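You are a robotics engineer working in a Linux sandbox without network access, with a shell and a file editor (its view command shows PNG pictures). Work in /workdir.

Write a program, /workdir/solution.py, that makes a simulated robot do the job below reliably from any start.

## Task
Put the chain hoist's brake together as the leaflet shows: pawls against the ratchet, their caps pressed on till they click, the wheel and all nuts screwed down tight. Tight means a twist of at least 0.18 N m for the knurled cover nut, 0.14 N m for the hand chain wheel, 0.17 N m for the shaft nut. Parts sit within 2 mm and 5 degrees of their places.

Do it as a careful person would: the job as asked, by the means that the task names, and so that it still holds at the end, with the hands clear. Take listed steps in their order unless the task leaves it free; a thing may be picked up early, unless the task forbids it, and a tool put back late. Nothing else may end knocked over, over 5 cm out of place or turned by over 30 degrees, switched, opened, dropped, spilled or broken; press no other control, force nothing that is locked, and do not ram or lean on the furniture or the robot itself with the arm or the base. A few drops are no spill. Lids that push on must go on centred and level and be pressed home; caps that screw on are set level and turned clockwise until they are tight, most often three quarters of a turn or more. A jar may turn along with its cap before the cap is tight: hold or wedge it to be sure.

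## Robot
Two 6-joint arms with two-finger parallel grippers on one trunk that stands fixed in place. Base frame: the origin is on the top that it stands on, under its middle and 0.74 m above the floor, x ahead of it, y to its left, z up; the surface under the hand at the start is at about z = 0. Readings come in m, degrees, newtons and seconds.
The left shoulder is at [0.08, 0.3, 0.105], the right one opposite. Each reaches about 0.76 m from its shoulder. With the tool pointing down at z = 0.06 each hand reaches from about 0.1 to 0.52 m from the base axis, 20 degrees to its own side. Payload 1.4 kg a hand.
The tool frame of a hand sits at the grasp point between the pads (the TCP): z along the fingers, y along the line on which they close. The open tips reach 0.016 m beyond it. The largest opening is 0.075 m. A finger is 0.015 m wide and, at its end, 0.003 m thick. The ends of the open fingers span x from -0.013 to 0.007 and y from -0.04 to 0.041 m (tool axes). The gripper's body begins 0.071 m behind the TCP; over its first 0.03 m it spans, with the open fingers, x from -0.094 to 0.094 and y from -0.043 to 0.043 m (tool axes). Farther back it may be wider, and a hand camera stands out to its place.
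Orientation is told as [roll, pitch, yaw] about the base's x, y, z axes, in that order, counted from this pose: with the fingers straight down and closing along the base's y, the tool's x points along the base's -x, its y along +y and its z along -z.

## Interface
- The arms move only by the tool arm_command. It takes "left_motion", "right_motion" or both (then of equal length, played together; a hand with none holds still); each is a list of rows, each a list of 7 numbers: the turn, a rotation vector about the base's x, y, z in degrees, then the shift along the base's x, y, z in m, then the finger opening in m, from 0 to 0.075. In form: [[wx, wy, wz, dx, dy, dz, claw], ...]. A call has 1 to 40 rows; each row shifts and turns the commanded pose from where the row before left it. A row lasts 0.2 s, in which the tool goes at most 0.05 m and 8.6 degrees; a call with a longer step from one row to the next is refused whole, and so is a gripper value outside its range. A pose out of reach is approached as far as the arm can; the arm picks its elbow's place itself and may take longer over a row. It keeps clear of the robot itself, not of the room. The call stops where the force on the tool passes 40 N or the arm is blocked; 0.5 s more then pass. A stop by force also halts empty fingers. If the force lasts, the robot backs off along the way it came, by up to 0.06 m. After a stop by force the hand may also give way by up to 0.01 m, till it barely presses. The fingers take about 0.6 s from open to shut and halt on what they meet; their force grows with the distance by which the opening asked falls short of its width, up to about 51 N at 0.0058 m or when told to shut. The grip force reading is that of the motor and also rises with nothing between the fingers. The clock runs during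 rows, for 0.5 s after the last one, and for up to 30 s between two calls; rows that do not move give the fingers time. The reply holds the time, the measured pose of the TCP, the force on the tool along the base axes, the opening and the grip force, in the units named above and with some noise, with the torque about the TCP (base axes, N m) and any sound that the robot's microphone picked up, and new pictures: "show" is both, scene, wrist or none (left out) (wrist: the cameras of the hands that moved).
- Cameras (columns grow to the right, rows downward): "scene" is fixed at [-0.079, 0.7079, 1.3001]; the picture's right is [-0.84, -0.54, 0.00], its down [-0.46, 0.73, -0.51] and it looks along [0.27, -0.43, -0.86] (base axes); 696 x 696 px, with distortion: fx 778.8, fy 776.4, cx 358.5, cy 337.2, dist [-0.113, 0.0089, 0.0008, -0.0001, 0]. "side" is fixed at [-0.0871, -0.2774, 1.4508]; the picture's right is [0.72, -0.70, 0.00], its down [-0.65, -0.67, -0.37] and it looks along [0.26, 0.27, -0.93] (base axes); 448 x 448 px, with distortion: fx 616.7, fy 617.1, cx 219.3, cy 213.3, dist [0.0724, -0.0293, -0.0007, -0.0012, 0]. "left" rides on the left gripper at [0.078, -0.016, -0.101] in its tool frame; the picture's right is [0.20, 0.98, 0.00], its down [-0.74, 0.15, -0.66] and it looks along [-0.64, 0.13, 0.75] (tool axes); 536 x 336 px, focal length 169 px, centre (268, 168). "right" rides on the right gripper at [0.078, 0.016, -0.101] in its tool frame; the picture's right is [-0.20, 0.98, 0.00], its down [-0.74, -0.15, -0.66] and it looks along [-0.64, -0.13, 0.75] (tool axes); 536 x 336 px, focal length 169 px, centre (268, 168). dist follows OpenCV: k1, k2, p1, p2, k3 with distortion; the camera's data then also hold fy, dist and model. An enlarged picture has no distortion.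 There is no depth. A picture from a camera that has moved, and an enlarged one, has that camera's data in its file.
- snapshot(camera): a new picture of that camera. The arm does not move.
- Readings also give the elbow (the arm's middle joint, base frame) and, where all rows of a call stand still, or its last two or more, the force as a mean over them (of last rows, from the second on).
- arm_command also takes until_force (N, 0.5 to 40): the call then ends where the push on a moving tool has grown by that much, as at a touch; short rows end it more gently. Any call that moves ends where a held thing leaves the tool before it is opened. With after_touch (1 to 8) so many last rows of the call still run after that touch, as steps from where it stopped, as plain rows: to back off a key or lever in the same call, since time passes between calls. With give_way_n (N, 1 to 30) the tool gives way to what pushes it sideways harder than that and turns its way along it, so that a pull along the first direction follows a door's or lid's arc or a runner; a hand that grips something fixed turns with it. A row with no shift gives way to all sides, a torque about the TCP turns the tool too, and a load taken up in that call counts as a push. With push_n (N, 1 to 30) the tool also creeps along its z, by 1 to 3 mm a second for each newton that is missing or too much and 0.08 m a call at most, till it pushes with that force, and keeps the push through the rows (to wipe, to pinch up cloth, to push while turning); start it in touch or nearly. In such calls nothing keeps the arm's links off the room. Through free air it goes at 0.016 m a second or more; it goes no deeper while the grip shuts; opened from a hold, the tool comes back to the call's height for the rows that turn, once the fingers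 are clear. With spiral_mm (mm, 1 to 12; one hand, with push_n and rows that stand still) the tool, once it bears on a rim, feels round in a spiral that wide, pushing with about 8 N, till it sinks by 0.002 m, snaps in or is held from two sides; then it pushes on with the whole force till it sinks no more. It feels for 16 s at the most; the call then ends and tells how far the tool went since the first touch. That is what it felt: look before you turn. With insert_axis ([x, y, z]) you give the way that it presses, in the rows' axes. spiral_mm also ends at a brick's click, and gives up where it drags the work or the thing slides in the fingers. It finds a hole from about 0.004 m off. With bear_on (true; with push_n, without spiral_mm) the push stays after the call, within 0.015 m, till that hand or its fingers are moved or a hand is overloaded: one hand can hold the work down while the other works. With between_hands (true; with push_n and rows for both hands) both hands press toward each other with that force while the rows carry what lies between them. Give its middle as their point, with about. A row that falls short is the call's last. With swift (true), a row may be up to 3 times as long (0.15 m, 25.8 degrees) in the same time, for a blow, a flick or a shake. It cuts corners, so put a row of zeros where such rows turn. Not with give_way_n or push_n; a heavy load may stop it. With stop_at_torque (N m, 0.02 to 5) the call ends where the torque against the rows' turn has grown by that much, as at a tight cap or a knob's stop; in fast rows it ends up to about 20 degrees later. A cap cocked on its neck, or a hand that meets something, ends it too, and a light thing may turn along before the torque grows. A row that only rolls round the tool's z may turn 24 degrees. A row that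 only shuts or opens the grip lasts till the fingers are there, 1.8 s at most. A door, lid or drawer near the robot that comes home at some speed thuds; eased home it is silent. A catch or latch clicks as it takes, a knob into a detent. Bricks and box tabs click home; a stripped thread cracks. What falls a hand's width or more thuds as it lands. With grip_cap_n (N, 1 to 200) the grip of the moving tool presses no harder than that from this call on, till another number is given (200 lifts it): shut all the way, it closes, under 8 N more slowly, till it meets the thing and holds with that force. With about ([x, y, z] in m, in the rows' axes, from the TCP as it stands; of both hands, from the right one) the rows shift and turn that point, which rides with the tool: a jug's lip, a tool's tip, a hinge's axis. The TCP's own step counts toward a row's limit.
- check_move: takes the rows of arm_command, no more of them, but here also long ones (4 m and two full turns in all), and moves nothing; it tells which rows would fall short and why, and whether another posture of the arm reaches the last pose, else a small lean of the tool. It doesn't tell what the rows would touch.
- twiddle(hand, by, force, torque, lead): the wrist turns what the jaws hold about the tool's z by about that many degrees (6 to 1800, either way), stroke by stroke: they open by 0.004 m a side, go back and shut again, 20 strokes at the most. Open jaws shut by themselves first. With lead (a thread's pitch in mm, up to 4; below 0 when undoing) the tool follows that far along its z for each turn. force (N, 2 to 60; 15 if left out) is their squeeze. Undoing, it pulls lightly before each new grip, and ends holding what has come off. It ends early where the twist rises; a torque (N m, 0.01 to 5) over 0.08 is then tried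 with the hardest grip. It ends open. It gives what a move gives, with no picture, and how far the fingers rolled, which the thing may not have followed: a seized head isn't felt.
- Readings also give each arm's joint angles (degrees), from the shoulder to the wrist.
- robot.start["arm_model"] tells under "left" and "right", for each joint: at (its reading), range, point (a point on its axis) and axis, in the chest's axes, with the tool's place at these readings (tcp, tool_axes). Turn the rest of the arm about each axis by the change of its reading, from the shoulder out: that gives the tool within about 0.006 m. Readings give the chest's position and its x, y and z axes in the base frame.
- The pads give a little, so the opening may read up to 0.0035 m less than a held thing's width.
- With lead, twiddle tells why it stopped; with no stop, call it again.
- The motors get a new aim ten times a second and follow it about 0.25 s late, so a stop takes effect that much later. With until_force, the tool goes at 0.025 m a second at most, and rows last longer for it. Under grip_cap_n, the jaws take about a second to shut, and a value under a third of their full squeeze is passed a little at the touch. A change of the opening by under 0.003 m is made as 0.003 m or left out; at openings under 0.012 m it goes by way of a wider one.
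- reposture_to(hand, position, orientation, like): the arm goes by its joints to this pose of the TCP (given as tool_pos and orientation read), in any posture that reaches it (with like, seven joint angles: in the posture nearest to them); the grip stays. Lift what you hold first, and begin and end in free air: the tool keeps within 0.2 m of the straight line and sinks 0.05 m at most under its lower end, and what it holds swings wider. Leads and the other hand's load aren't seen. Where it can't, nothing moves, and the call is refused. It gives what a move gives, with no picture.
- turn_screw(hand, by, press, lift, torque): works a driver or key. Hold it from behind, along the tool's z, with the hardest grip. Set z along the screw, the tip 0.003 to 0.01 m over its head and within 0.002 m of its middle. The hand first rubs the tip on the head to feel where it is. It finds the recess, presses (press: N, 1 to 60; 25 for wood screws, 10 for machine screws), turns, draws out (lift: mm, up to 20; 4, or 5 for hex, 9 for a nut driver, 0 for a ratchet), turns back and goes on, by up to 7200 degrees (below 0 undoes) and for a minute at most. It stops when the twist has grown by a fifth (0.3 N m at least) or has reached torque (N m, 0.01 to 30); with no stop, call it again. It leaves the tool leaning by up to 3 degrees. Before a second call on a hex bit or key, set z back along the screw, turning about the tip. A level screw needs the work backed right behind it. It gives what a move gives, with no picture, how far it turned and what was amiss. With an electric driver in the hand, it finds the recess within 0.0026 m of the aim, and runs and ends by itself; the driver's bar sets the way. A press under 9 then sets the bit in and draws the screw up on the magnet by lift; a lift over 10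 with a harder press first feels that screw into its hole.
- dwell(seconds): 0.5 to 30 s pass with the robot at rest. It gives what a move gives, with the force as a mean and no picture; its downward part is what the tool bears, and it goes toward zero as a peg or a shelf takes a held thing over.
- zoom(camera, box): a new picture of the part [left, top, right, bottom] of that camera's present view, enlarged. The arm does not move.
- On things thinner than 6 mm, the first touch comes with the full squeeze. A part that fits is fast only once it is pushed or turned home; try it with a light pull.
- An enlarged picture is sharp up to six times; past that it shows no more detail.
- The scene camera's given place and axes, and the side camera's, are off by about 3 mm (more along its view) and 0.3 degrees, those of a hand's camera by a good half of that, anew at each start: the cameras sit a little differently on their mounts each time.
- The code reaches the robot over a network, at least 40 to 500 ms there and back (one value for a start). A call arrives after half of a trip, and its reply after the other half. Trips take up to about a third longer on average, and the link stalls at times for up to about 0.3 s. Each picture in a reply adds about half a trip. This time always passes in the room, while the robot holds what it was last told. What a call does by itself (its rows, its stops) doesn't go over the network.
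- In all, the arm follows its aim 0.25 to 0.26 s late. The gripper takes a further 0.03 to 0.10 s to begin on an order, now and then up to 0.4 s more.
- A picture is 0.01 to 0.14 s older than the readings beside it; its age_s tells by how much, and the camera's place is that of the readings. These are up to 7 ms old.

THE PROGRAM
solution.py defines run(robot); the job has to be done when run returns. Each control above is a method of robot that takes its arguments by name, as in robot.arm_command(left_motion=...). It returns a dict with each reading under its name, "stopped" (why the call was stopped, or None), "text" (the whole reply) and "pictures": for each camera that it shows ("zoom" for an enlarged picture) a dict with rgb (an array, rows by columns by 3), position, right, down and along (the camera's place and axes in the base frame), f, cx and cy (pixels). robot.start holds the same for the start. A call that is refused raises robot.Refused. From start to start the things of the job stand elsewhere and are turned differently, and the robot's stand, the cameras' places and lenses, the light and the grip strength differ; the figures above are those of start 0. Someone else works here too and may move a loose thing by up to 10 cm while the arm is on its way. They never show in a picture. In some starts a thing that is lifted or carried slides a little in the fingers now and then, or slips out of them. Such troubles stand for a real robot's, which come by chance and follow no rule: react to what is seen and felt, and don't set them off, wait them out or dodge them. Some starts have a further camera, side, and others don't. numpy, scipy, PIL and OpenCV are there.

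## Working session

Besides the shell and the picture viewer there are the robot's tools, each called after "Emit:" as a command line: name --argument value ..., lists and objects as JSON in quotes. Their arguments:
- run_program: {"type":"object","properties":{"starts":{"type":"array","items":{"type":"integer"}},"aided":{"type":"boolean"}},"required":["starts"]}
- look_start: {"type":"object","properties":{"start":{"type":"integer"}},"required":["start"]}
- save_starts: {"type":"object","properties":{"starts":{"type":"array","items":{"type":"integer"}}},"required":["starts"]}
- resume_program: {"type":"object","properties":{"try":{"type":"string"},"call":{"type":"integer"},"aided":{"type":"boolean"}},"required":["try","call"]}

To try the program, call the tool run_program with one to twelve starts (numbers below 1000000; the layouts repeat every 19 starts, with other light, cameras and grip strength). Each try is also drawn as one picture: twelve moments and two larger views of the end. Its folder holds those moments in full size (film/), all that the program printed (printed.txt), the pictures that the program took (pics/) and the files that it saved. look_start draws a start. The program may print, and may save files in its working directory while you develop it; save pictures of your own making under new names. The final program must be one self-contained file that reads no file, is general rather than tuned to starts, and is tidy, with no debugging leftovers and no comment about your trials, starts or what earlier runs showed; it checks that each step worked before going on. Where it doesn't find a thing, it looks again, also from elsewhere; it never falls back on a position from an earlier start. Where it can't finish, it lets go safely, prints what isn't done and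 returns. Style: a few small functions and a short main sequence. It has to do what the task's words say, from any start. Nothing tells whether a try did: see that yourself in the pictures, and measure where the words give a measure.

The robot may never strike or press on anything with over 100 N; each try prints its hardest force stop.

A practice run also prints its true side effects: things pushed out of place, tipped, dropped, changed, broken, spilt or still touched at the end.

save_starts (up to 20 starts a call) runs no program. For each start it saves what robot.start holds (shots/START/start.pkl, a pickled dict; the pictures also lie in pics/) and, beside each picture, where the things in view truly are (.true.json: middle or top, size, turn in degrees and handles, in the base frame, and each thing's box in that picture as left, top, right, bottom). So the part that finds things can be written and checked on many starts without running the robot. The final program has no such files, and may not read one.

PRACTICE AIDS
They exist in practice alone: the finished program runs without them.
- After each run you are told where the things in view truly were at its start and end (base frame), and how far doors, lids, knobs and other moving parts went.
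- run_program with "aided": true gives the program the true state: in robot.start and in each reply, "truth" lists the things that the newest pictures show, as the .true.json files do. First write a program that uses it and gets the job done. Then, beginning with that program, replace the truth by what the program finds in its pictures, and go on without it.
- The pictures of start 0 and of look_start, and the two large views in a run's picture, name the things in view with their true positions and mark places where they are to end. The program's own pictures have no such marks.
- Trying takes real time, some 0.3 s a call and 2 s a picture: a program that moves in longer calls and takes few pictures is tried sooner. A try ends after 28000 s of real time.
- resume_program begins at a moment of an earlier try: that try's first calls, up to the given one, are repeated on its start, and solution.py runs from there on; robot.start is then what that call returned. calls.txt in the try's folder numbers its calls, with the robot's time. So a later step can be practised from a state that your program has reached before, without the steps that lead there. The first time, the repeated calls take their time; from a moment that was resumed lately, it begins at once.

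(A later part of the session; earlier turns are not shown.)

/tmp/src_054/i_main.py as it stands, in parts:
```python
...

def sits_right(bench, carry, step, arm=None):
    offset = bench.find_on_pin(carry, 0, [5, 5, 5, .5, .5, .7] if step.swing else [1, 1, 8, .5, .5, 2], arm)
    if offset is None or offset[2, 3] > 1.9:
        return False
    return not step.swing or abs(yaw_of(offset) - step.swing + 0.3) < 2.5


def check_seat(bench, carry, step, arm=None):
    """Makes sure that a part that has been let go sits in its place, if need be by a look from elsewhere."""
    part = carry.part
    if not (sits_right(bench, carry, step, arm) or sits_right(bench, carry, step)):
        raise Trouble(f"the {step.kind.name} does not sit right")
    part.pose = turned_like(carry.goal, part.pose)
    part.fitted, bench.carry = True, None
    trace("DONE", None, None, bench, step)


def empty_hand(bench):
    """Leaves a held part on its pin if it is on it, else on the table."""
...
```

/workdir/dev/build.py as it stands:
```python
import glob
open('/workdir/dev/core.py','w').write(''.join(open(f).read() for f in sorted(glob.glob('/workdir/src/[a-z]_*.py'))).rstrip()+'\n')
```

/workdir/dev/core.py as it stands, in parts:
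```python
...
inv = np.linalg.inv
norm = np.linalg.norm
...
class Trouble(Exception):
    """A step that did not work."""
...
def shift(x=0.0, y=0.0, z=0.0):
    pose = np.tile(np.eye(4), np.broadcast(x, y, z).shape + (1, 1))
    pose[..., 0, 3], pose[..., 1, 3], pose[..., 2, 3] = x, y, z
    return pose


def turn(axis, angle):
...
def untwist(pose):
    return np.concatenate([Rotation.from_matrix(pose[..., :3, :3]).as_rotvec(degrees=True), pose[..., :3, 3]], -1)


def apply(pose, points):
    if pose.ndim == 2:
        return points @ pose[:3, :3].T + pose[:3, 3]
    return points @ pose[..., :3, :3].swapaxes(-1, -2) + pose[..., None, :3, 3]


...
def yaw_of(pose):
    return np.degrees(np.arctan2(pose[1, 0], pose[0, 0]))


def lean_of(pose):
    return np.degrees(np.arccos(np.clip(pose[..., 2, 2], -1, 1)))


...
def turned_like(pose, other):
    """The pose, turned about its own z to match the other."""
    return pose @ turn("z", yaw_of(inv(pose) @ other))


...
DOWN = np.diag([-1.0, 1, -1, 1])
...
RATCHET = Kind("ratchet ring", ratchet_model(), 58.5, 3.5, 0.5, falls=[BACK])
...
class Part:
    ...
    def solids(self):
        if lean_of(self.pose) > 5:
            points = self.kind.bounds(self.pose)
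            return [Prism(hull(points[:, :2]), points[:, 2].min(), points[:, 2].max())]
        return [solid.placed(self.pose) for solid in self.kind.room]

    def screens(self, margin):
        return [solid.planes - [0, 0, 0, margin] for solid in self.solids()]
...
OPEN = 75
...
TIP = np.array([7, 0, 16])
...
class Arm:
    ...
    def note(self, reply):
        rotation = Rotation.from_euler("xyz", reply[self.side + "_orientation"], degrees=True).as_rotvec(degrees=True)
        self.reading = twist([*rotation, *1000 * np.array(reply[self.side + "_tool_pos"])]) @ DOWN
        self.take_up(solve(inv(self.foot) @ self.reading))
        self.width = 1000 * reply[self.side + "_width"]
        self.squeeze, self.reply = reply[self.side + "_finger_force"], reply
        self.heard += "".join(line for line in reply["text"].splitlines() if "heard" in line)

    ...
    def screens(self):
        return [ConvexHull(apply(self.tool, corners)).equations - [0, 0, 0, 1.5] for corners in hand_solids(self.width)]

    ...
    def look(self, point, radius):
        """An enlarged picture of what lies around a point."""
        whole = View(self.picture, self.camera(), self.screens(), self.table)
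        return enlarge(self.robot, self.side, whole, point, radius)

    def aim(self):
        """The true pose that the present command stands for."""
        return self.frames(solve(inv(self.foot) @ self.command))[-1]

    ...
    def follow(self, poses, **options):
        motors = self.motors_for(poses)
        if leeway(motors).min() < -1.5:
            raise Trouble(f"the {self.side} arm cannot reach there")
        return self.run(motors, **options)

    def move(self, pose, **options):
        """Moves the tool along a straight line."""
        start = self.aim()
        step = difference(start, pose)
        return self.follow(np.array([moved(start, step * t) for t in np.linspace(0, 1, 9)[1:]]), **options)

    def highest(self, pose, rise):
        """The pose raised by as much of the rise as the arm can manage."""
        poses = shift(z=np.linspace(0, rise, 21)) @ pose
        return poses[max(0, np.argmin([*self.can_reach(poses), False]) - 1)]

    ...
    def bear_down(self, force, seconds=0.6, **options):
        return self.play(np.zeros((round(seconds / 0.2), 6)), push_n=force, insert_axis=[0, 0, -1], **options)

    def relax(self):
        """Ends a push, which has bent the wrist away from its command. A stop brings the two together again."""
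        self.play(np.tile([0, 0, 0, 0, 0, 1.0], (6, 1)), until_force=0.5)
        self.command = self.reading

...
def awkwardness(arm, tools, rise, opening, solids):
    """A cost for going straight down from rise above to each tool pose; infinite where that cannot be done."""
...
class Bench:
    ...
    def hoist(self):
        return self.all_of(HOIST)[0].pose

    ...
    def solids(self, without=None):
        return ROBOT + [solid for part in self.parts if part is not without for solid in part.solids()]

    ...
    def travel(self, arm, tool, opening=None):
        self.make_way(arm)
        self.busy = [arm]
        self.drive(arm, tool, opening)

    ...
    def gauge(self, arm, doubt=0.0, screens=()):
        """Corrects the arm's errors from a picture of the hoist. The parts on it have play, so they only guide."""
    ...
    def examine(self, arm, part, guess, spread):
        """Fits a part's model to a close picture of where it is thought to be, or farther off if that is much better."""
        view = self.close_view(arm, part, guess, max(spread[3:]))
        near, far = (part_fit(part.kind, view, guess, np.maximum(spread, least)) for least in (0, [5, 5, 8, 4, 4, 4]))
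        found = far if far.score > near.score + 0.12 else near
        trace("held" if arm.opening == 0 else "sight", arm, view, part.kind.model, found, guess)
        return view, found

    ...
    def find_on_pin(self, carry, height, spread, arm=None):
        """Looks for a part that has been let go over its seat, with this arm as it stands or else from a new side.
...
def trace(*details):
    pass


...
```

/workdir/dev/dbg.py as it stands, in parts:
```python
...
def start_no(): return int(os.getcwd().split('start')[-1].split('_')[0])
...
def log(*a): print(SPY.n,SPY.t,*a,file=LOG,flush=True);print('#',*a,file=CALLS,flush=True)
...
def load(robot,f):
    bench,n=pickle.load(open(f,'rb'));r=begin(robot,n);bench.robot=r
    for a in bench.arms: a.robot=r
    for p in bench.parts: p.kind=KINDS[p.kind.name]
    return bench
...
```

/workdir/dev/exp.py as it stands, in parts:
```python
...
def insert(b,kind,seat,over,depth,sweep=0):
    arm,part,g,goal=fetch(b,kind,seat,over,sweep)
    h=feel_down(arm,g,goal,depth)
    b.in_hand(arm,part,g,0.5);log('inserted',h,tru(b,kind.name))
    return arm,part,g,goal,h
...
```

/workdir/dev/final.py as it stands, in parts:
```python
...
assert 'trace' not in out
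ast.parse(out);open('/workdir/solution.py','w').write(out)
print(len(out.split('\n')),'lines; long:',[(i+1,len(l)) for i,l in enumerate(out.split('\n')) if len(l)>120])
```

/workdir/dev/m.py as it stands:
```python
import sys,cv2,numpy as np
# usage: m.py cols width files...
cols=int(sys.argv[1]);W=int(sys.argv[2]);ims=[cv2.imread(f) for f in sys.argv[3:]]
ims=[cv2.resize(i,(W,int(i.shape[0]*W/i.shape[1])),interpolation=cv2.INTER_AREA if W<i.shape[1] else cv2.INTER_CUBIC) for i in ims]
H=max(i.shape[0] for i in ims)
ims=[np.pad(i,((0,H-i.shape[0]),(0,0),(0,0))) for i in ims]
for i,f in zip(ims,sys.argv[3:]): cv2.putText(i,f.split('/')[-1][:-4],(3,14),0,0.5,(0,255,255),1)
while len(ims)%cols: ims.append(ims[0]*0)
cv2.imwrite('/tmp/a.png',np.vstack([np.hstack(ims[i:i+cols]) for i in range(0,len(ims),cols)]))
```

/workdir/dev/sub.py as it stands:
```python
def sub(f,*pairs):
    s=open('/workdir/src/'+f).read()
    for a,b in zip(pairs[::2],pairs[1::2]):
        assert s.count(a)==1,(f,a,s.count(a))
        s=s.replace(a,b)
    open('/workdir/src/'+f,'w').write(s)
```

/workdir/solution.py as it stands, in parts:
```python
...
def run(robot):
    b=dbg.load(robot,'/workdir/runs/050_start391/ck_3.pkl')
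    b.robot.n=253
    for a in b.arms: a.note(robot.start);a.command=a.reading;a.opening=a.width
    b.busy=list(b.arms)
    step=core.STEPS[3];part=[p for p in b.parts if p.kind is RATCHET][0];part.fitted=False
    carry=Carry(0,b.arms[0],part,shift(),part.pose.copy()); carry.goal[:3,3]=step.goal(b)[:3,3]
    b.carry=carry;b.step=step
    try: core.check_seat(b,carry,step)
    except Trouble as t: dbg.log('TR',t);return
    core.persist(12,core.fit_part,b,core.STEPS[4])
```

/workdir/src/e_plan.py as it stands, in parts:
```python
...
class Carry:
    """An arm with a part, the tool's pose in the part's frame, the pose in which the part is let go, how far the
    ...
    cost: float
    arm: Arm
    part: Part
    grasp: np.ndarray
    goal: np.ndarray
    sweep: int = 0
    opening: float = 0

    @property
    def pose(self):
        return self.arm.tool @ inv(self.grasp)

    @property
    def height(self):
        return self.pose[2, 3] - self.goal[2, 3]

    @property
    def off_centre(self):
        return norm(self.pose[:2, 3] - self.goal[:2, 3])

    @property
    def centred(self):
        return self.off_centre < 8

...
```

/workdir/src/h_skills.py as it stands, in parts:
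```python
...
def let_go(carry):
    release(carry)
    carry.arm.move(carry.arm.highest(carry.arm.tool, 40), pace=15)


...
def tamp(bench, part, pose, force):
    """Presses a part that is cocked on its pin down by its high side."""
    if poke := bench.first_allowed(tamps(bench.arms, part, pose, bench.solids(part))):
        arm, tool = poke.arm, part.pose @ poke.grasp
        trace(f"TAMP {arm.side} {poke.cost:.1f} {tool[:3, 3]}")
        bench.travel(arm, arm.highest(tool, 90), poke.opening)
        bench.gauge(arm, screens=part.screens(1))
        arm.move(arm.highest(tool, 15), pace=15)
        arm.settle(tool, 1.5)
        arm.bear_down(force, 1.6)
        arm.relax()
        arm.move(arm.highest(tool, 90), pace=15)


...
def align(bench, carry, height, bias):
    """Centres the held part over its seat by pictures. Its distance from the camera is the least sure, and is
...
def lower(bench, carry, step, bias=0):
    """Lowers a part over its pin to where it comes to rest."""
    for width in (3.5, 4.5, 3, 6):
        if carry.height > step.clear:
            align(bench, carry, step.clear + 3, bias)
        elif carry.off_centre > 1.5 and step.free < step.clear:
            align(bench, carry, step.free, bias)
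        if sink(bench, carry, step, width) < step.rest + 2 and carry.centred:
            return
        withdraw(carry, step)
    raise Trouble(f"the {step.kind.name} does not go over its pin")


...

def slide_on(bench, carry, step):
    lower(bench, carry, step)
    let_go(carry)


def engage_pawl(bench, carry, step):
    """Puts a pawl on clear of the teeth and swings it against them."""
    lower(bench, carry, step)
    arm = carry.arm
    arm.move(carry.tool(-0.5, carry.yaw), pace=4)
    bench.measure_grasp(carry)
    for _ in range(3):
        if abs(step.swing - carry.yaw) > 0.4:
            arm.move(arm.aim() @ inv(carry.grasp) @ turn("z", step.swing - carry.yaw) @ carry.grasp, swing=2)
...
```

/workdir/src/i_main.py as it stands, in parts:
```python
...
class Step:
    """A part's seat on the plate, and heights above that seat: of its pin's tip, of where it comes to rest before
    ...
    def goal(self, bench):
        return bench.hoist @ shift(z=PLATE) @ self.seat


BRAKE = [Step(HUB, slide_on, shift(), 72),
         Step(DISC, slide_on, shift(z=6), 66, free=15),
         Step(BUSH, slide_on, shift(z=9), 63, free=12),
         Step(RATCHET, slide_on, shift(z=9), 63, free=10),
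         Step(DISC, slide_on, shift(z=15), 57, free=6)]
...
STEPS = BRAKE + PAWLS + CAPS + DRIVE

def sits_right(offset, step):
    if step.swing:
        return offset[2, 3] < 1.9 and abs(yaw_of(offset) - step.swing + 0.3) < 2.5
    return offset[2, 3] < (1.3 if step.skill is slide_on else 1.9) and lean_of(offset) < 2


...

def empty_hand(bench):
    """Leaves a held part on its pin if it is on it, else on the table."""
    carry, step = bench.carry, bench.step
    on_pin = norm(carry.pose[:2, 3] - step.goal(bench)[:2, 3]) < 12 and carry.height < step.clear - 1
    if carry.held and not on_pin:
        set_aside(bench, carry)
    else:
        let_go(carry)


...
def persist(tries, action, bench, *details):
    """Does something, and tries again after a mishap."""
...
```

```bash
cd /workdir; cat runs/058_start391/dev.txt | grep -v -E ' (exact|gauge|sight) '| cut -c1-170; grep -v '^#' runs/058_start391/moves.txt | grep -B1 -A1 push_n | cut -c1-230
```

```text
257 348.2 SEAT 0.69 [  2.81   2.41 -10.75   0.83  -1.93   2.79]
259 356.2 TAMP right 2.0 [350.66  69.56 124.36]
271 385.3 SEAT 0.69 [  2.69   2.36 -13.37   0.2   -1.06   2.65]
273 392.3 TAMP right 2.0 [351.52  70.67 124.18]
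291 429.6 SEAT 0.68 [  2.63   2.35 -14.87   0.08  -0.61   2.26]
293 436.9 TAMP right 2.0 [352.2   71.13 123.76]
305 458.5 TR the ratchet ring does not sit right
264 367.3 r 3 [-0.2, 0.1, -0.5, -2.3, 1.8, -11.6] 4.0 {} -> [346.8, 81.1, 139.5] F [0.4, -0.8, 1.8] M [-0.03, 0.06, 0.06] w 3.8 0.1 
265 369.5 r 8 [0.0, 0.0, 0.0, 0.0, 0.0, 0.0] 4.0 {'push_n': 15, 'insert_axis': [0, 0, -1]} -> [353.1, 95.4, 117.1] F [-1.4, 0.3, 7.5] M [-0.06, 0.07, 0.02] w 3.8 0.5 
266 370.6 r 6 [0.0, 0.0, 0.0, 0.0, 0.0, 6.0] 4.0 {'until_force': 0.5} -> [353.9, 97.3, 120.5] F [-0.6, -0.2, 0.2] M [0.07, -0.09, -0.02] w 3.8 0.0 stopped in row 2 (right hand): the force on the tool changed by as much as was aske
--
284 410.7 r 5 [-0.6, 0.3, -1.3, -6.3, 4.9, -18.1] 4.0 {} -> [346.6, 81.4, 139.2] F [-1.1, -0.4, 1.4] M [-0.01, 0.04, 0.04] w 3.6 0.0 
285 412.9 r 8 [0.0, 0.0, 0.0, 0.0, 0.0, 0.0] 4.0 {'push_n': 25, 'insert_axis': [0, 0, -1]} -> [353.3, 96.8, 114.3] F [-6.4, -1.3, 16.6] M [-0.1, 0.15, 0.03] w 3.6 0.3 
286 414.1 r 6 [0.0, 0.0, 0.0, 0.0, 0.0, 6.0] 4.0 {'until_force': 0.5} -> [354.7, 98.7, 118.9] F [-2.4, 1.1, 1.8] M [0.01, -0.07, -0.01] w 3.6 0.1 stopped in row 3 (right hand): the force on the tool changed by as much as was asked
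--
302 453.0 r 5 [-0.5, 0.2, -1.0, -5.0, 3.9, -15.9] 4.0 {} -> [347.4, 80.7, 137.5] F [0.3, 0.6, 0.6] M [-0.07, 0.03, 0.03] w 4.6 0.1 
303 455.2 r 8 [0.0, 0.0, 0.0, 0.0, 0.0, 0.0] 4.0 {'push_n': 30, 'insert_axis': [0, 0, -1]} -> [355.6, 97.0, 114.5] F [-6.7, -1.4, 16.5] M [-0.15, 0.19, 0.05] w 4.6 0.0 
304 456.3 r 6 [0.0, 0.0, 0.0, 0.0, 0.0, 6.0] 4.0 {'until_force': 0.5} -> [356.9, 98.9, 118.8] F [-1.4, 0.2, 1.9] M [0.06, -0.11, -0.01] w 4.6 0.0 stopped in row 2 (right hand): the force on the tool changed by as much as was asked
```

```bash
cd /workdir; cat > /tmp/edit3.py <<'EOF'
import sys; sys.path.insert(0,'/workdir/dev')
from sub import sub
sub('h_skills.py','''        arm.bear_down(force, 1.6)
        arm.relax()
        arm.move(arm.highest(tool, 90), pace=15)''','''        trace("PIC", arm)
        arm.move(shift(z=-22) @ tool, pace=2, until_force=force)
        trace("PIC", arm)
        arm.move(arm.highest(tool, 90), pace=15)''')
EOF
python3 /tmp/edit3.py && python3 dev/build.py
python3 - <<'EOF'
s=open('/workdir/solution.py').read()
s=s.replace("    b.robot.n=253\n","""    b.robot.n=253
    old=core.trace
    def tr(what,*a):
        if what=='PIC':
            cv2.imwrite(f'tr/{b.robot.n:04d}_PIC.jpg',a[0].look(b.hoist[:3,3]+[0,0,105],55).rgb[...,::-1]);dbg.log('tip',apply(a[0].tool,TIP*1.0),lean_of(a[0].tool))
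        else: old(what,*a)
    core.trace=tr
""")
open('/workdir/solution.py','w').write(s)
EOF
```

```text
(no output)
```

Emit:
resume_program --try "050_start391" --call 253

```text
start 391: the program ran to its end; ended at 451 s after 49 calls; force stops 0; side effects: none; picture: runs/059_start391/film.png
truly, at the start (base frame, m): brake hub middle [0.291, 0.444, 0.03], turned -81.0 degrees; friction disc middle [0.379, 0.46, 0.023], turned -81.0 degrees; friction disc middle [0.392, 0.375, 0.023], turned -81.0 degrees; bronze bush middle [0.303, 0.365, 0.024], turned -81.0 degrees; ratchet ring middle [0.405, 0.287, 0.024], turned -81.0 degrees; check washer middle [0.314, 0.291, 0.023], turned -81.0 degrees; pawl middle [0.255, -0.084, 0.004], turned -80.0 degrees; pawl middle [0.19, -0.052, 0.004], turned -59.0 degrees; wheel guard middle [0.489, -0.182, 0.009], turned 109.0 degrees; pawl cap middle [0.175, -0.177, 0.006], turned 72.0 degrees; knurled cover nut middle [0.398, -0.256, 0.007], turned -152.0 degrees; pawl cap middle [0.172, -0.239, 0.006], turned 173.0 degrees; knurled cover nut middle [0.314, -0.391, 0.007], turned 109.0 degrees; hand chain wheel middle [0.351, -0.145, 0.02], turned -96.0 degrees; shaft nut middle [0.105, 0.063, 0.006], turned 126.0 degrees; brake parts rest middle [0.348, 0.367, 0.011], turned -81.0 degrees
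truly, at the end (base frame, m): brake hub middle [0.36, 0.05, 0.094], turned -148.0 degrees; friction disc middle [0.36, 0.049, 0.093], turned 173.0 degrees; friction disc middle [0.392, 0.375, 0.023], turned -81.0 degrees; bronze bush middle [0.36, 0.049, 0.097], turned -178.0 degrees; ratchet ring middle [0.36, 0.048, 0.099], turned -100.0 degrees; check washer middle [0.314, 0.291, 0.023], turned -81.0 degrees; pawl middle [0.255, -0.084, 0.004], turned -80.0 degrees; pawl middle [0.19, -0.052, 0.004], turned -59.0 degrees; wheel guard middle [0.489, -0.182, 0.009], turned 109.0 degrees; pawl cap middle [0.175, -0.177, 0.006], turned 72.0 degrees; knurled cover nut middle [0.398, -0.256, 0.007], turned -152.0 degrees; pawl cap middle [0.172, -0.239, 0.006], turned 173.0 degrees; knurled cover nut middle [0.314, -0.391, 0.007], turned 109.0 degrees; hand chain wheel middle [0.351, -0.145, 0.02], turned -96.0 degrees; shaft nut middle [0.105, 0.063, 0.006], turned 126.0 degrees; brake parts rest middle [0.348, 0.367, 0.011], turned -81.0 degrees
```

```bash
cd /workdir; cat runs/059_start391/dev.txt | grep -v -E ' (exact|gauge|sight) '| cut -c1-170; grep -v '^#' runs/059_start391/moves.txt | grep -B1 until_f | cut -c1-230; python3 dev/m.py 2 700 $(ls runs/059_start391/tr/*PIC.jpg | head -4)
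```

```text
257 348.1 SEAT 0.68 [  2.75   2.37 -10.75   0.59  -1.24   2.16]
259 356.7 TAMP right 1.9 [350.78  70.28 123.71]
267 369.9 tip [358.19  71.31 109.45] 134.18979759104195
269 373.0 tip [363.06  80.71  95.68] 131.11818309552004
274 387.9 SEAT 0.66 [  2.6    2.36 -10.41   0.24  -1.11   2.62]
276 395.1 TAMP right 1.9 [350.42  70.57 124.12]
282 406.2 tip [360.02  71.57 109.9 ] 133.85748724307012
284 409.4 tip [363.85  81.41  94.98] 131.37919080229662
289 424.7 SEAT 0.67 [  2.58   2.28 -10.72   0.39  -1.     2.59]
291 432.6 TAMP right 1.9 [350.72  70.6  124.07]
299 446.1 tip [359.1   71.53 108.48] 133.9736457903375
301 449.1 tip [363.41  81.13  96.27] 131.15712421632287
302 451.4 TR the ratchet ring does not sit right
266 369.9 r 4 [-0.4, 0.2, -0.7, -3.6, 2.8, -13.8] 4.0 {} -> [345.4, 81.5, 139.8] F [0.3, 0.2, 1.3] M [-0.04, 0.0, 0.02] w 3.8 0.0 
268 373.0 r 12 [0.0, -0.1, -0.2, 0.3, 0.3, -22.6] 4.0 {'until_force': 15} -> [349.2, 90.0, 126.1] F [-0.9, 2.0, 4.1] M [-0.04, 0.0, 0.01] w 3.8 0.3 
--
281 406.2 r 3 [-0.2, 0.1, -0.5, -2.3, 1.8, -11.6] 4.0 {} -> [347.3, 81.7, 139.6] F [-0.3, 0.1, 1.3] M [-0.1, 0.0, -0.01] w 3.6 0.1 
283 409.4 r 12 [-0.2, -0.0, -0.1, -0.8, 0.4, -22.6] 4.0 {'until_force': 25} -> [350.2, 90.8, 124.9] F [-1.6, -1.1, 4.3] M [-0.04, 0.0, 0.02] w 3.6 0.1 
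--
298 446.1 r 4 [-0.4, 0.2, -0.7, -3.7, 2.8, -13.8] 4.0 {} -> [346.5, 81.7, 138.0] F [0.4, -0.5, 1.8] M [-0.03, 0.04, 0.05] w 4.6 0.0 
300 449.1 r 11 [-0.1, -0.0, -0.1, -0.2, 0.4, -21.9] 4.0 {'until_force': 30} -> [349.9, 90.4, 125.9] F [0.0, 2.0, 2.7] M [-0.06, -0.02, -0.01] w 4.6 0.0 
```

View /tmp/a.png

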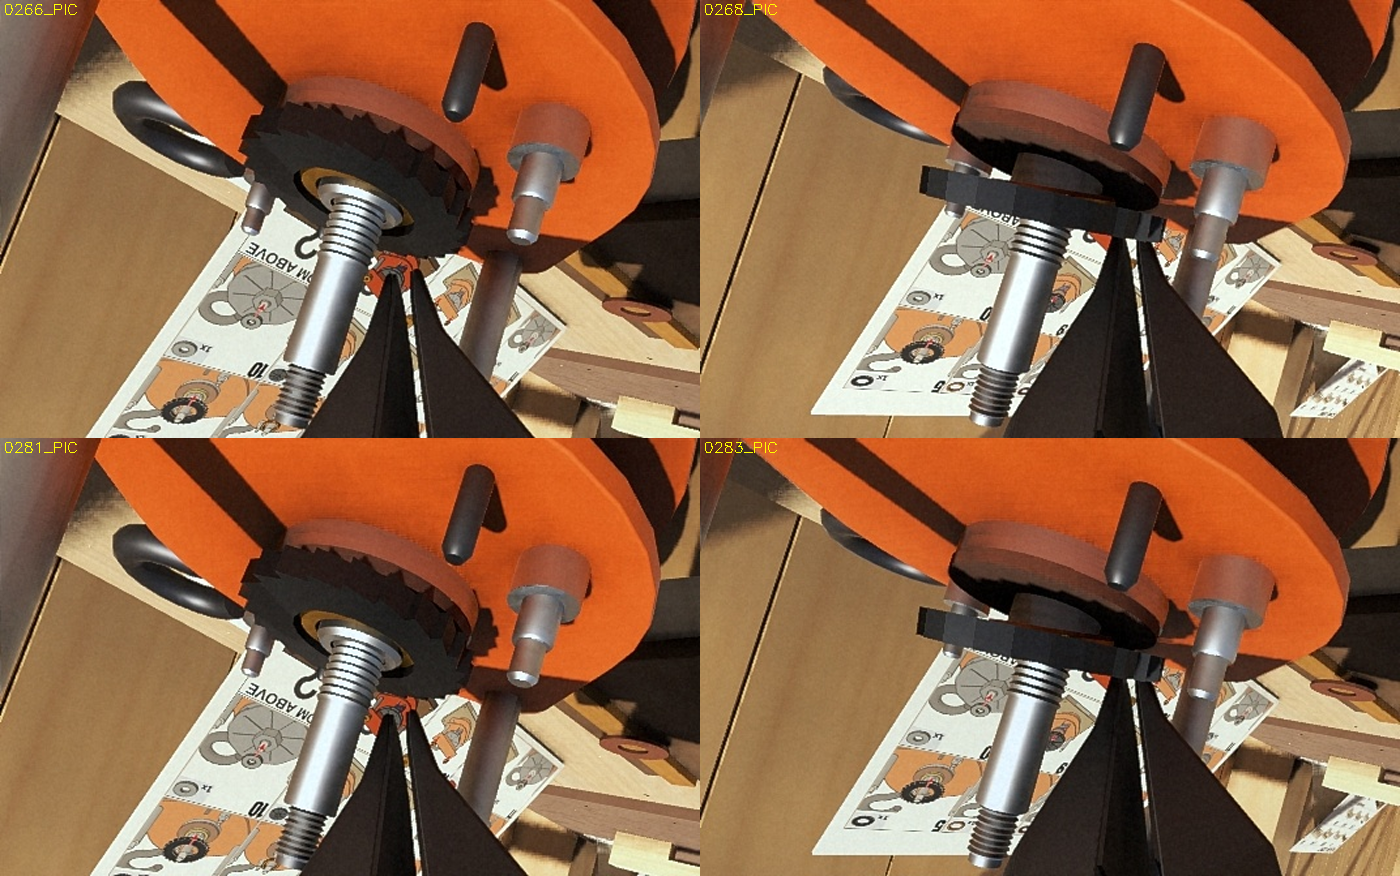

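```bash
cd /workdir; python3 - <<'EOF'
import re,sys
sys.path.insert(0,'/workdir/dev')
from sub import sub
for f,name in (('src/h_skills.py','tamp'),('src/e_plan.py','tamps')):
    s=open(f).read()
    s,n=re.subn(r'def %s\(.*?\n\n\n(?=def )'%name,'',s,count=1,flags=re.S);assert n==1
    open(f,'w').write(s)
sub('e_plan.py','''    @property
    def off_centre(self):
        return norm(self.pose[:2, 3] - self.goal[:2, 3])

    @property
    def centred(self):
        return self.off_centre < 8
''','''    @property
    def centred(self):
        return norm(self.pose[:2, 3] - self.goal[:2, 3]) < 8
''')
sub('h_skills.py','''        if carry.height > step.clear:
            align(bench, carry, step.clear + 3, bias)
        elif carry.off_centre > 1.5 and step.free < step.clear:
            align(bench, carry, step.free, bias)
''','''        if carry.height > step.clear:
            align(bench, carry, step.clear + 3, bias)
        elif step.free < step.clear:
            align(bench, carry, step.free - 1, bias)
''')
s=open('src/i_main.py').read()
a=s.index('def sits_right');b=s.index('def empty_hand')
s=s[:a]+'''def sits_right(bench, carry, step, arm=None):
    offset = bench.find_on_pin(carry, 0, [5, 5, 5, .5, .5, .7] if step.swing else [1, 1, 8, .5, .5, 2], arm)
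    if offset is None or norm(offset[:2, 3]) > 2.5 or offset[2, 3] > (1.3 if step.skill is slide_on else 1.9):
        return False
    return abs(yaw_of(offset) - step.swing + 0.3) < 2.5 if step.swing else lean_of(offset) < 2


def check_seat(bench, carry, step, arm=None):
    """Makes sure that a part that has been let go sits in its place, if need be by a look from elsewhere."""
    part = carry.part
    if not (sits_right(bench, carry, step, arm) or sits_right(bench, carry, step)):
        raise Trouble(f"the {step.kind.name} does not sit right")
    part.pose = turned_like(carry.goal, part.pose)
    part.fitted, bench.carry = True, None
    trace("DONE", None, None, bench, step)


'''+s[b:]
open('src/i_main.py','w').write(s)
EOF
python3 dev/build.py; diff -r /tmp/src_054 src | grep -c .
cat > solution.py <<'EOF'
import sys; sys.path.insert(0,'/workdir/dev')
import dbg, core, pickle
from dbg import *
CASES={391:('050_start391',3,253),147:('043_start147',3,314),14:('041_start14',3,268),151:('043_start151',4,426)}
def run(robot):
    r,k,n=CASES[start_no()]
    b=dbg.load(robot,f'/workdir/runs/{r}/ck_{k}.pkl')
    b.robot.n=n
    for a in b.arms:
        a.note(robot.start);a.command=a.reading;a.opening=a.width
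        if not hasattr(a,'caution'): a.caution=0
    b.busy=list(b.arms)
    step=core.STEPS[k];part=[p for p in b.parts if p.kind is step.kind and p.fitted][-1]
    part=max([p for p in b.parts if p.kind is step.kind and p.fitted],key=lambda p:p.pose[2,3]);part.fitted=False
    carry=Carry(0,b.arms[0],part,shift(),part.pose.copy()); carry.goal[:3,3]=step.goal(b)[:3,3]
    b.carry=carry;b.step=step
    for s in core.STEPS[k:5]: core.persist(12,core.fit_part,b,s)
EOF
```

```text
55
```

Emit:
resume_program --try "050_start391" --call 253

```text
start 391: the program crashed; ended at 400 s after 43 calls; force stops 0; side effects: none; picture: runs/060_start391/film.png
truly, at the start (base frame, m): brake hub middle [0.291, 0.444, 0.03], turned -81.0 degrees; friction disc middle [0.379, 0.46, 0.023], turned -81.0 degrees; friction disc middle [0.392, 0.375, 0.023], turned -81.0 degrees; bronze bush middle [0.303, 0.365, 0.024], turned -81.0 degrees; ratchet ring middle [0.405, 0.287, 0.024], turned -81.0 degrees; check washer middle [0.314, 0.291, 0.023], turned -81.0 degrees; pawl middle [0.255, -0.084, 0.004], turned -80.0 degrees; pawl middle [0.19, -0.052, 0.004], turned -59.0 degrees; wheel guard middle [0.489, -0.182, 0.009], turned 109.0 degrees; pawl cap middle [0.175, -0.177, 0.006], turned 72.0 degrees; knurled cover nut middle [0.398, -0.256, 0.007], turned -152.0 degrees; pawl cap middle [0.172, -0.239, 0.006], turned 173.0 degrees; knurled cover nut middle [0.314, -0.391, 0.007], turned 109.0 degrees; hand chain wheel middle [0.351, -0.145, 0.02], turned -96.0 degrees; shaft nut middle [0.105, 0.063, 0.006], turned 126.0 degrees; brake parts rest middle [0.348, 0.367, 0.011], turned -81.0 degrees
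truly, at the end (base frame, m): brake hub middle [0.36, 0.05, 0.094], turned -149.0 degrees; friction disc middle [0.361, 0.05, 0.093], turned 173.0 degrees; friction disc middle [0.392, 0.375, 0.023], turned -81.0 degrees; bronze bush middle [0.361, 0.05, 0.097], turned 176.0 degrees; ratchet ring middle [0.361, 0.049, 0.098], turned -106.0 degrees; check washer middle [0.314, 0.291, 0.023], turned -81.0 degrees; pawl middle [0.255, -0.084, 0.004], turned -80.0 degrees; pawl middle [0.19, -0.052, 0.004], turned -59.0 degrees; wheel guard middle [0.489, -0.182, 0.009], turned 109.0 degrees; pawl cap middle [0.175, -0.177, 0.006], turned 72.0 degrees; knurled cover nut middle [0.398, -0.256, 0.007], turned -152.0 degrees; pawl cap middle [0.172, -0.239, 0.006], turned 173.0 degrees; knurled cover nut middle [0.314, -0.391, 0.007], turned 109.0 degrees; hand chain wheel middle [0.351, -0.145, 0.02], turned -96.0 degrees; shaft nut middle [0.105, 0.063, 0.006], turned 126.0 degrees; brake parts rest middle [0.348, 0.367, 0.011], turned -81.0 degrees
Traceback (most recent call last):
  File "/workdir/dev/core.py", line 2037, in persist
    return action(bench, *details)
  File "/workdir/dev/core.py", line 2029, in fit_part
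    check_seat(bench, carry, step, carry.arm)
    ~~~~~~~~~~^^^^^^^^^^^^^^^^^^^^^^^^^^^^^^^
  File "/workdir/dev/core.py", line 1991, in check_seat
    raise Trouble(f"the {step.kind.name} does not sit right")
core.Trouble: the ratchet ring does not sit right

During handling of the above exception, another exception occurred:

Traceback (most recent call last):
  File "solution.py", line 17, in run
    for s in core.STEPS[k:5]: core.persist(12,core.fit_part,b,s)
                              ~~~~~~~~~~~~^^^^^^^^^^^^^^^^^^^^^^
  File "/workdir/dev/core.py", line 2039, in persist
    trace(f"TROUBLE {trouble}", None, None, bench, *details)
    ~~~~~^^^^^^^^^^^^^^^^^^^^^^^^^^^^^^^^^^^^^^^^^^^^^^^^^^^
  File "/workdir/dev/dbg.py", line 73, in trace_
    p=SPY.start['pictures']['scene'];z=enlarge(b.robot,'scene',View(p),b.carry.pose[:3,3] if b.carry else b.hoist[:3,3],200)
      ~~~~~~~~~~~~~~~~~~~~~^^^^^^^^^
KeyError: 'scene'
```

```bash
cd /workdir; cat runs/060_start391/dev.txt | grep -v -E ' (exact|gauge|sight) '| cut -c1-130
```

```text
259 350.0 SEAT 0.70 [ 3.26  2.16  4.18  0.43 -1.43  2.41]
260 350.0 REGRIP ratchet ring left 2.4 tilt 30
272 365.4 grip left w 56.6 None
273 365.4 held left 0.66 [ 3.51  2.05 -0.06 -0.29  0.39  0.78] [360.64  50.47  97.18]
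274 365.4 held left 0.66 [-0.03  0.07 -0.12 -0.13 -0.08  0.08] [360.49  50.45  97.26]
283 376.9 aligned [-0.13 -0.16 -0.3  -0.   -0.49  7.35] left w 56.6 None
284 378.4 creep [-0.42 -0.22  3.83] [0.0, -1.0, 0.7]
285 379.4 creep [ 0.18 -0.31  1.42] [0.6, -0.9, 7.4]
286 380.5 creep [ 0.65 -0.1   0.29] [-1.9, 0.3, 9.4]
291 383.9 SEAT 0.70 [ 0.21  2.19 -1.03  0.56 -0.5   1.64]
295 398.4 SEAT 0.68 [ 0.42  2.17 -1.35  1.01 -0.68  1.49]
295 398.4 TROUBLE the ratchet ring does not sit right ratchet ring
```

```bash
cd /workdir; sed -i "s/            p=SPY.start\['pictures'\]\['scene'\];z=enlarge/            p=SPY.start['pictures'].get('scene') or SPY.r.snapshot(camera='scene')['pictures']['scene'];z=enlarge/" dev/dbg.py; cp solution.py /tmp/retry_driver.py; tail -3 runs/060_start391/calls.txt; head -2 runs/060_start391/calls.txt
cat > solution.py <<'EOF'
import sys; sys.path.insert(0,'/workdir/dev')
import dbg, core, pickle
from dbg import *
def run(robot):
    b=dbg.load(robot,f'/workdir/runs/050_start391/ck_3.pkl')
    b.robot.n=295
    for a in b.arms: a.note(robot.start);a.command=a.reading;a.opening=a.width
    b.busy=list(b.arms)
    part=[p for p in b.parts if p.kind is RATCHET][0];part.fitted=False
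    mid=part.pose[:3,3]+[0,0,3]
    for arm,yaws in ((b.arms[0],(-100,-70,-40,-10)),(b.arms[1],(10,40,70,100))):
        for yaw in yaws:
            for tilt in (52,46,40):
                tool=shift(*mid)@turn('z',yaw)@shift(-50,0,32+(52-tilt))@turn('y',-tilt)@DOWN
                if np.isfinite(awkwardness(arm,tool[None],15,OPEN,b.solids()))[0]:
                    b.travel(arm,tool,OPEN);b.gauge(arm,screens=part.screens(1))
                    v,f=b.examine(arm,part,part.pose,[3,3,8,1,1,2])
                    dbg.log(yaw,tilt,untwist(inv(shift(*part.pose[:3,3]))@f.pose@turn('z',-yaw_of(f.pose))))
                    cv2.imwrite(f'tr/P{yaw+200}.png',(255*(arm.look(mid,22).rgb[...,::-1]/255)**0.5).astype(np.uint8));break
EOF
```

```text
294 398.5 s zoom
295 398.8 s zoom
296 399.5 s zoom
1 0.1 s zoom
2 0.4 s zoom
```

Emit:
resume_program --try "060_start391" --call 295

```text
start 391: the program ran to its end; ended at 446 s after 26 calls; force stops 0; side effects: none; picture: runs/061_start391/film.png
truly, at the start (base frame, m): brake hub middle [0.291, 0.444, 0.03], turned -81.0 degrees; friction disc middle [0.379, 0.46, 0.023], turned -81.0 degrees; friction disc middle [0.392, 0.375, 0.023], turned -81.0 degrees; bronze bush middle [0.303, 0.365, 0.024], turned -81.0 degrees; ratchet ring middle [0.405, 0.287, 0.024], turned -81.0 degrees; check washer middle [0.314, 0.291, 0.023], turned -81.0 degrees; pawl middle [0.255, -0.084, 0.004], turned -80.0 degrees; pawl middle [0.19, -0.052, 0.004], turned -59.0 degrees; wheel guard middle [0.489, -0.182, 0.009], turned 109.0 degrees; pawl cap middle [0.175, -0.177, 0.006], turned 72.0 degrees; knurled cover nut middle [0.398, -0.256, 0.007], turned -152.0 degrees; pawl cap middle [0.172, -0.239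, 0.006], turned 173.0 degrees; knurled cover nut middle [0.314, -0.391, 0.007], turned 109.0 degrees; hand chain wheel middle [0.351, -0.145, 0.02], turned -96.0 degrees; shaft nut middle [0.105, 0.063, 0.006], turned 126.0 degrees; brake parts rest middle [0.348, 0.367, 0.011], turned -81.0 degrees
truly, at the end (base frame, m): brake hub middle [0.36, 0.05, 0.094], turned -149.0 degrees; friction disc middle [0.361, 0.05, 0.093], turned 173.0 degrees; friction disc middle [0.392, 0.375, 0.023], turned -81.0 degrees; bronze bush middle [0.361, 0.05, 0.097], turned 176.0 degrees; ratchet ring middle [0.361, 0.049, 0.098], turned -106.0 degrees; check washer middle [0.314, 0.291, 0.023], turned -81.0 degrees; pawl middle [0.255, -0.084, 0.004], turned -80.0 degrees; pawl middle [0.19, -0.052, 0.004], turned -59.0 degrees; wheel guard middle [0.489, -0.182, 0.009], turned 109.0 degrees; pawl cap middle [0.175, -0.177, 0.006], turned 72.0 degrees; knurled cover nut middle [0.398, -0.256, 0.007], turned -152.0 degrees; pawl cap middle [0.172, -0.239, 0.006], turned 173.0 degrees; knurled cover nut middle [0.314, -0.391, 0.007], turned 109.0 degrees; hand chain wheel middle [0.351, -0.145, 0.02], turned -96.0 degrees; shaft nut middle [0.105, 0.063, 0.006], turned 126.0 degrees; brake parts rest middle [0.348, 0.367, 0.011], turned -81.0 degrees
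```

```bash
cd /workdir; cat runs/061_start391/dev.txt | grep -v -E ' (exact|gauge|sight) '| cut -c1-130; python3 dev/m.py 2 800 runs/061_start391/tr/P*.png
```

```text
299 412.0 -100 52 [1.07 2.1  0.   0.93 0.37 1.  ]
303 416.3 -70 52 [ 1.1   1.87 -0.01  0.66 -0.05  1.32]
307 421.2 -10 52 [ 1.5   1.84 -0.01 -0.15 -0.61  1.19]
312 435.4 10 52 [ 1.61  1.84 -0.01 -0.28 -0.66  1.19]
316 440.6 70 52 [ 1.5   1.85 -0.01  0.89 -1.34  1.09]
320 444.9 100 52 [ 1.61  1.94 -0.01  0.92 -1.02  1.02]
```

View /tmp/a.png

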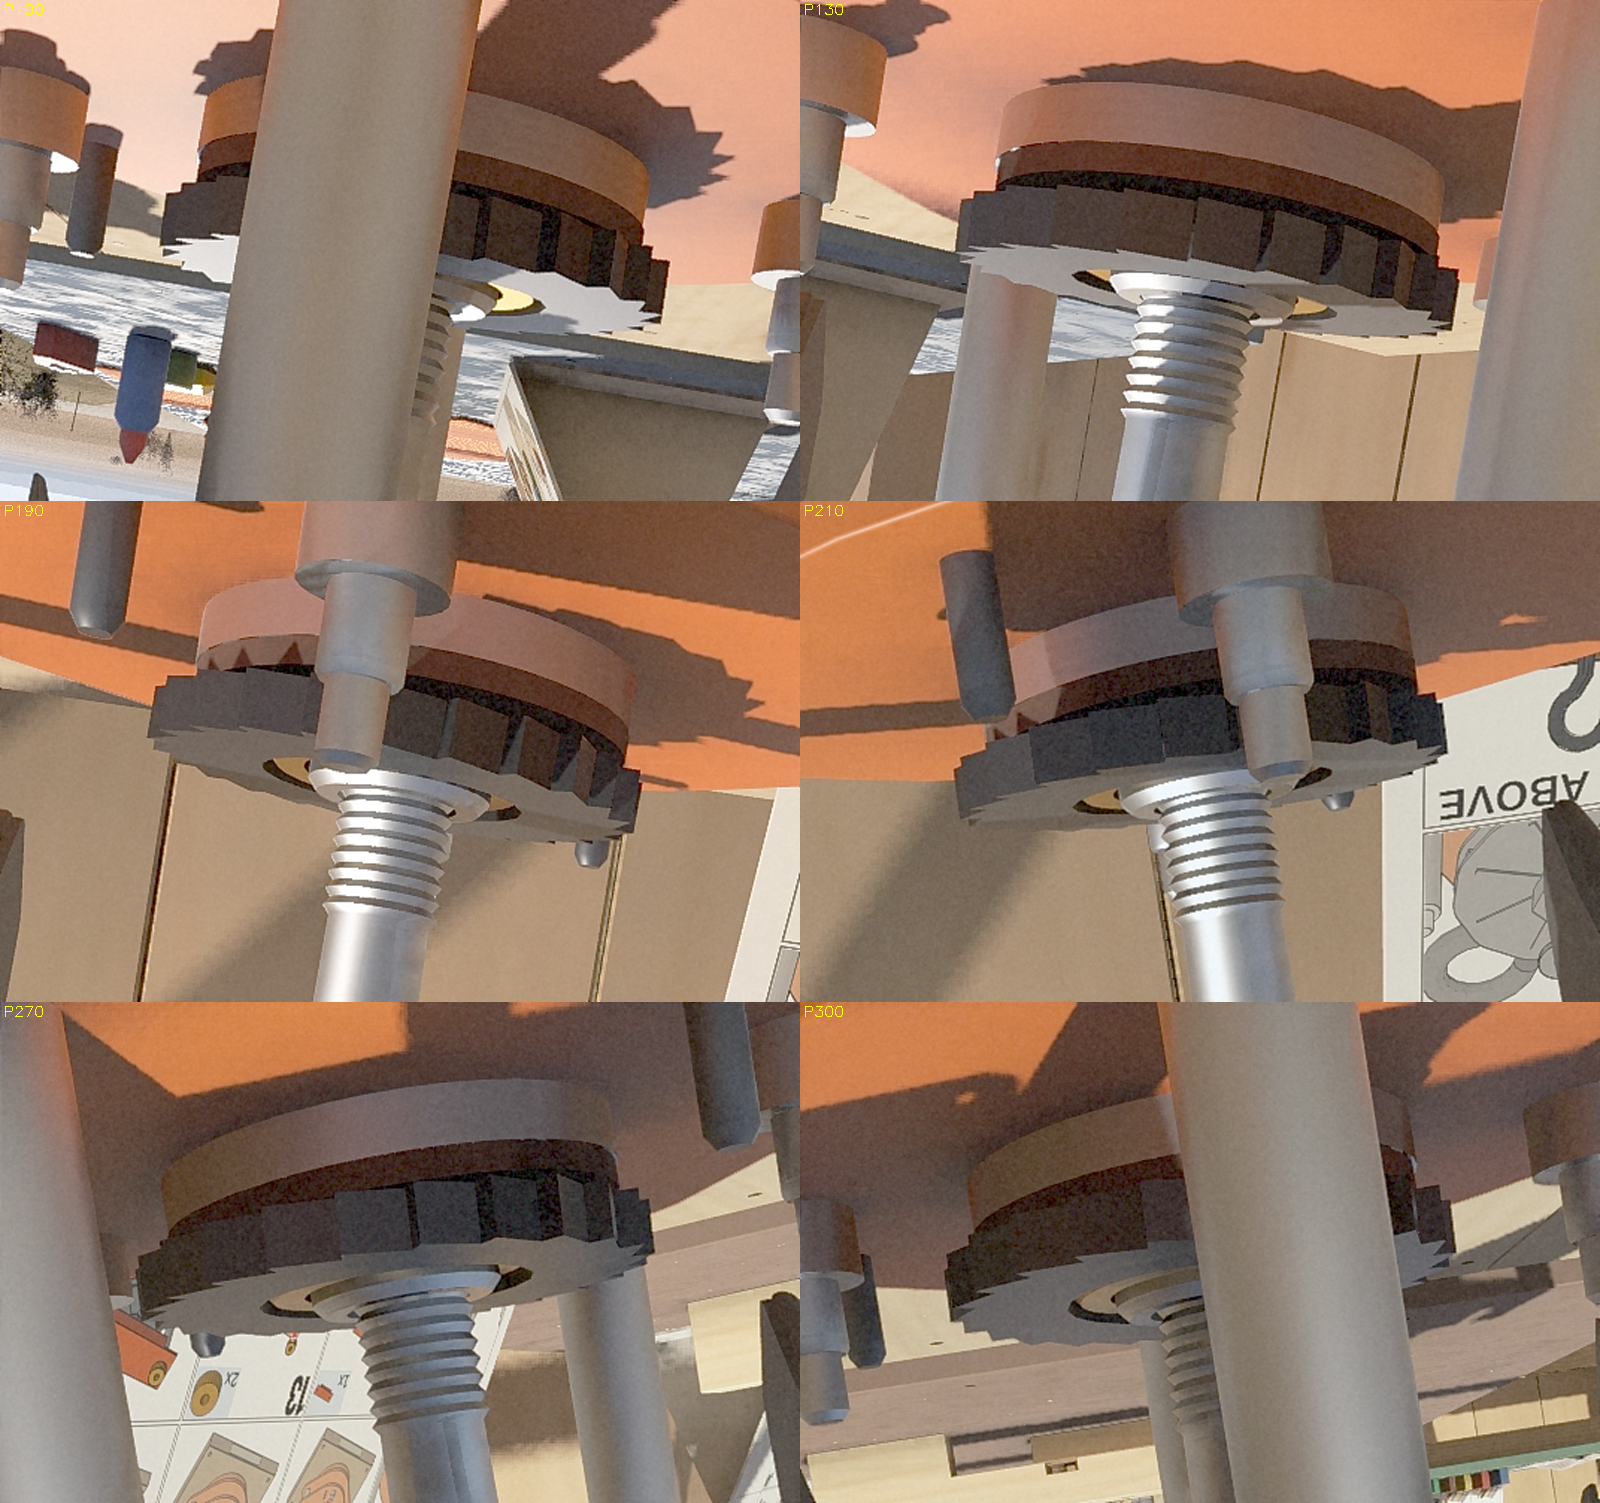

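```bash
cd /workdir; python3 - <<'EOF'
import sys
sys.path.insert(0,'/workdir/dev')
from sub import sub
sub('h_skills.py','''def slide_on(bench, carry, step):
    lower(bench, carry, step)
    let_go(carry)
''','''def slide_on(bench, carry, step):
    lower(bench, carry, step)
    let_go(carry)


def seat_ring(bench, carry, step):
    """Lowers a ring and turns it to and fro under the push, so that it slides off a chamfer that it may ride on."""
    lower(bench, carry, step)
    pushed = carry.arm.aim() @ inv(carry.grasp)
    carry.arm.follow(pushed @ turn("z", np.array([-7, 0, 7, 0, -7, 0, 7, 0])) @ carry.grasp, swing=4)
    trace(f"wriggled {untwist(inv(carry.goal) @ carry.pose)} {carry.arm.reply[carry.arm.side + '_contact_force']}")
    let_go(carry)
''')
sub('i_main.py','Step(RATCHET, slide_on,','Step(RATCHET, seat_ring,','(1.3 if step.skill is slide_on else 1.9)','(1.3 if step in BRAKE else 1.9)')
EOF
python3 dev/build.py; cp /tmp/retry_driver.py solution.py; sed -i 's/    for s in core.STEPS\[k:5\]: core.persist(12,core.fit_part,b,s)/    try:\n        for s in core.STEPS[k:5]: core.persist(4,core.fit_part,b,s)\n    except Trouble: pass/' solution.py; cp solution.py /tmp/retry_driver.py
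```

```text
(no output)
```

Emit:
resume_program --try "050_start391" --call 253

```text
start 391: the program ran to its end; ended at 548 s after 141 calls; force stops 0; side effects: none; picture: runs/062_start391/film.png
truly, at the start (base frame, m): brake hub middle [0.291, 0.444, 0.03], turned -81.0 degrees; friction disc middle [0.379, 0.46, 0.023], turned -81.0 degrees; friction disc middle [0.392, 0.375, 0.023], turned -81.0 degrees; bronze bush middle [0.303, 0.365, 0.024], turned -81.0 degrees; ratchet ring middle [0.405, 0.287, 0.024], turned -81.0 degrees; check washer middle [0.314, 0.291, 0.023], turned -81.0 degrees; pawl middle [0.255, -0.084, 0.004], turned -80.0 degrees; pawl middle [0.19, -0.052, 0.004], turned -59.0 degrees; wheel guard middle [0.489, -0.182, 0.009], turned 109.0 degrees; pawl cap middle [0.175, -0.177, 0.006], turned 72.0 degrees; knurled cover nut middle [0.398, -0.256, 0.007], turned -152.0 degrees; pawl cap middle [0.172, -0.239, 0.006], turned 173.0 degrees; knurled cover nut middle [0.314, -0.391, 0.007], turned 109.0 degrees; hand chain wheel middle [0.351, -0.145, 0.02], turned -96.0 degrees; shaft nut middle [0.105, 0.063, 0.006], turned 126.0 degrees; brake parts rest middle [0.348, 0.367, 0.011], turned -81.0 degrees
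truly, at the end (base frame, m): brake hub middle [0.36, 0.05, 0.094], turned -158.0 degrees; friction disc middle [0.361, 0.051, 0.093], turned 171.0 degrees; friction disc middle [0.36, 0.05, 0.102], turned -176.0 degrees; bronze bush middle [0.36, 0.051, 0.097], turned 171.0 degrees; ratchet ring middle [0.361, 0.051, 0.097], turned -111.0 degrees; check washer middle [0.314, 0.291, 0.023], turned -81.0 degrees; pawl middle [0.255, -0.084, 0.004], turned -80.0 degrees; pawl middle [0.19, -0.052, 0.004], turned -59.0 degrees; wheel guard middle [0.489, -0.182, 0.009], turned 109.0 degrees; pawl cap middle [0.175, -0.177, 0.006], turned 72.0 degrees; knurled cover nut middle [0.398, -0.256, 0.007], turned -152.0 degrees; pawl cap middle [0.172, -0.239, 0.006], turned 173.0 degrees; knurled cover nut middle [0.314, -0.391, 0.007], turned 109.0 degrees; hand chain wheel middle [0.351, -0.145, 0.02], turned -96.0 degrees; shaft nut middle [0.105, 0.063, 0.006], turned 126.0 degrees; brake parts rest middle [0.348, 0.367, 0.011], turned -81.0 degrees
Mishap: the ratchet ring does not sit right.
```

Emit:
resume_program --try "043_start147" --call 314

```text
start 147: the program ran to its end; ended at 662 s after 88 calls; force stops 0; side effects: none; picture: runs/063_start147/film.png
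truly, at the start (base frame, m): brake hub middle [0.325, 0.239, 0.03], turned -109.0 degrees; friction disc middle [0.411, 0.212, 0.023], turned -109.0 degrees; friction disc middle [0.383, 0.131, 0.023], turned -109.0 degrees; bronze bush middle [0.299, 0.164, 0.024], turned -109.0 degrees; ratchet ring middle [0.353, 0.047, 0.024], turned -109.0 degrees; check washer middle [0.274, 0.093, 0.023], turned -109.0 degrees; pawl middle [0.138, -0.2, 0.004], turned -115.0 degrees; pawl middle [0.238, -0.393, 0.004], turned -84.0 degrees; wheel guard middle [0.57, -0.414, 0.009], turned 26.0 degrees; pawl cap middle [0.129, -0.459, 0.006], turned 89.0 degrees; knurled cover nut middle [0.182, -0.386, 0.007], turned 152.0 degrees; pawl cap middle [0.149, -0.54, 0.006], turned 99.0 degrees; knurled cover nut middle [0.425, -0.56, 0.007], turned -48.0 degrees; hand chain wheel middle [0.397, -0.343, 0.02], turned -106.0 degrees; shaft nut middle [0.237, -0.167, 0.006], turned 16.0 degrees; brake parts rest middle [0.339, 0.144, 0.011], turned -109.0 degrees
truly, at the end (base frame, m): brake hub middle [0.36, -0.15, 0.094], turned -158.0 degrees; friction disc middle [0.36, -0.15, 0.102], turned 162.0 degrees; friction disc middle [0.36, -0.15, 0.093], turned -147.0 degrees; bronze bush middle [0.36, -0.15, 0.097], turned -129.0 degrees; ratchet ring middle [0.361, -0.149, 0.097], turned -139.0 degrees; check washer middle [0.274, 0.093, 0.023], turned -109.0 degrees; pawl middle [0.138, -0.2, 0.004], turned -115.0 degrees; pawl middle [0.238, -0.393, 0.004], turned -84.0 degrees; wheel guard middle [0.57, -0.414, 0.009], turned 26.0 degrees; pawl cap middle [0.129, -0.459, 0.006], turned 89.0 degrees; knurled cover nut middle [0.182, -0.386, 0.007], turned 152.0 degrees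; pawl cap middle [0.149, -0.54, 0.006], turned 99.0 degrees; knurled cover nut middle [0.425, -0.56, 0.007], turned -48.0 degrees; hand chain wheel middle [0.397, -0.343, 0.02], turned -106.0 degrees; shaft nut middle [0.237, -0.167, 0.006], turned 16.0 degrees; brake parts rest middle [0.339, 0.144, 0.011], turned -109.0 degrees
```

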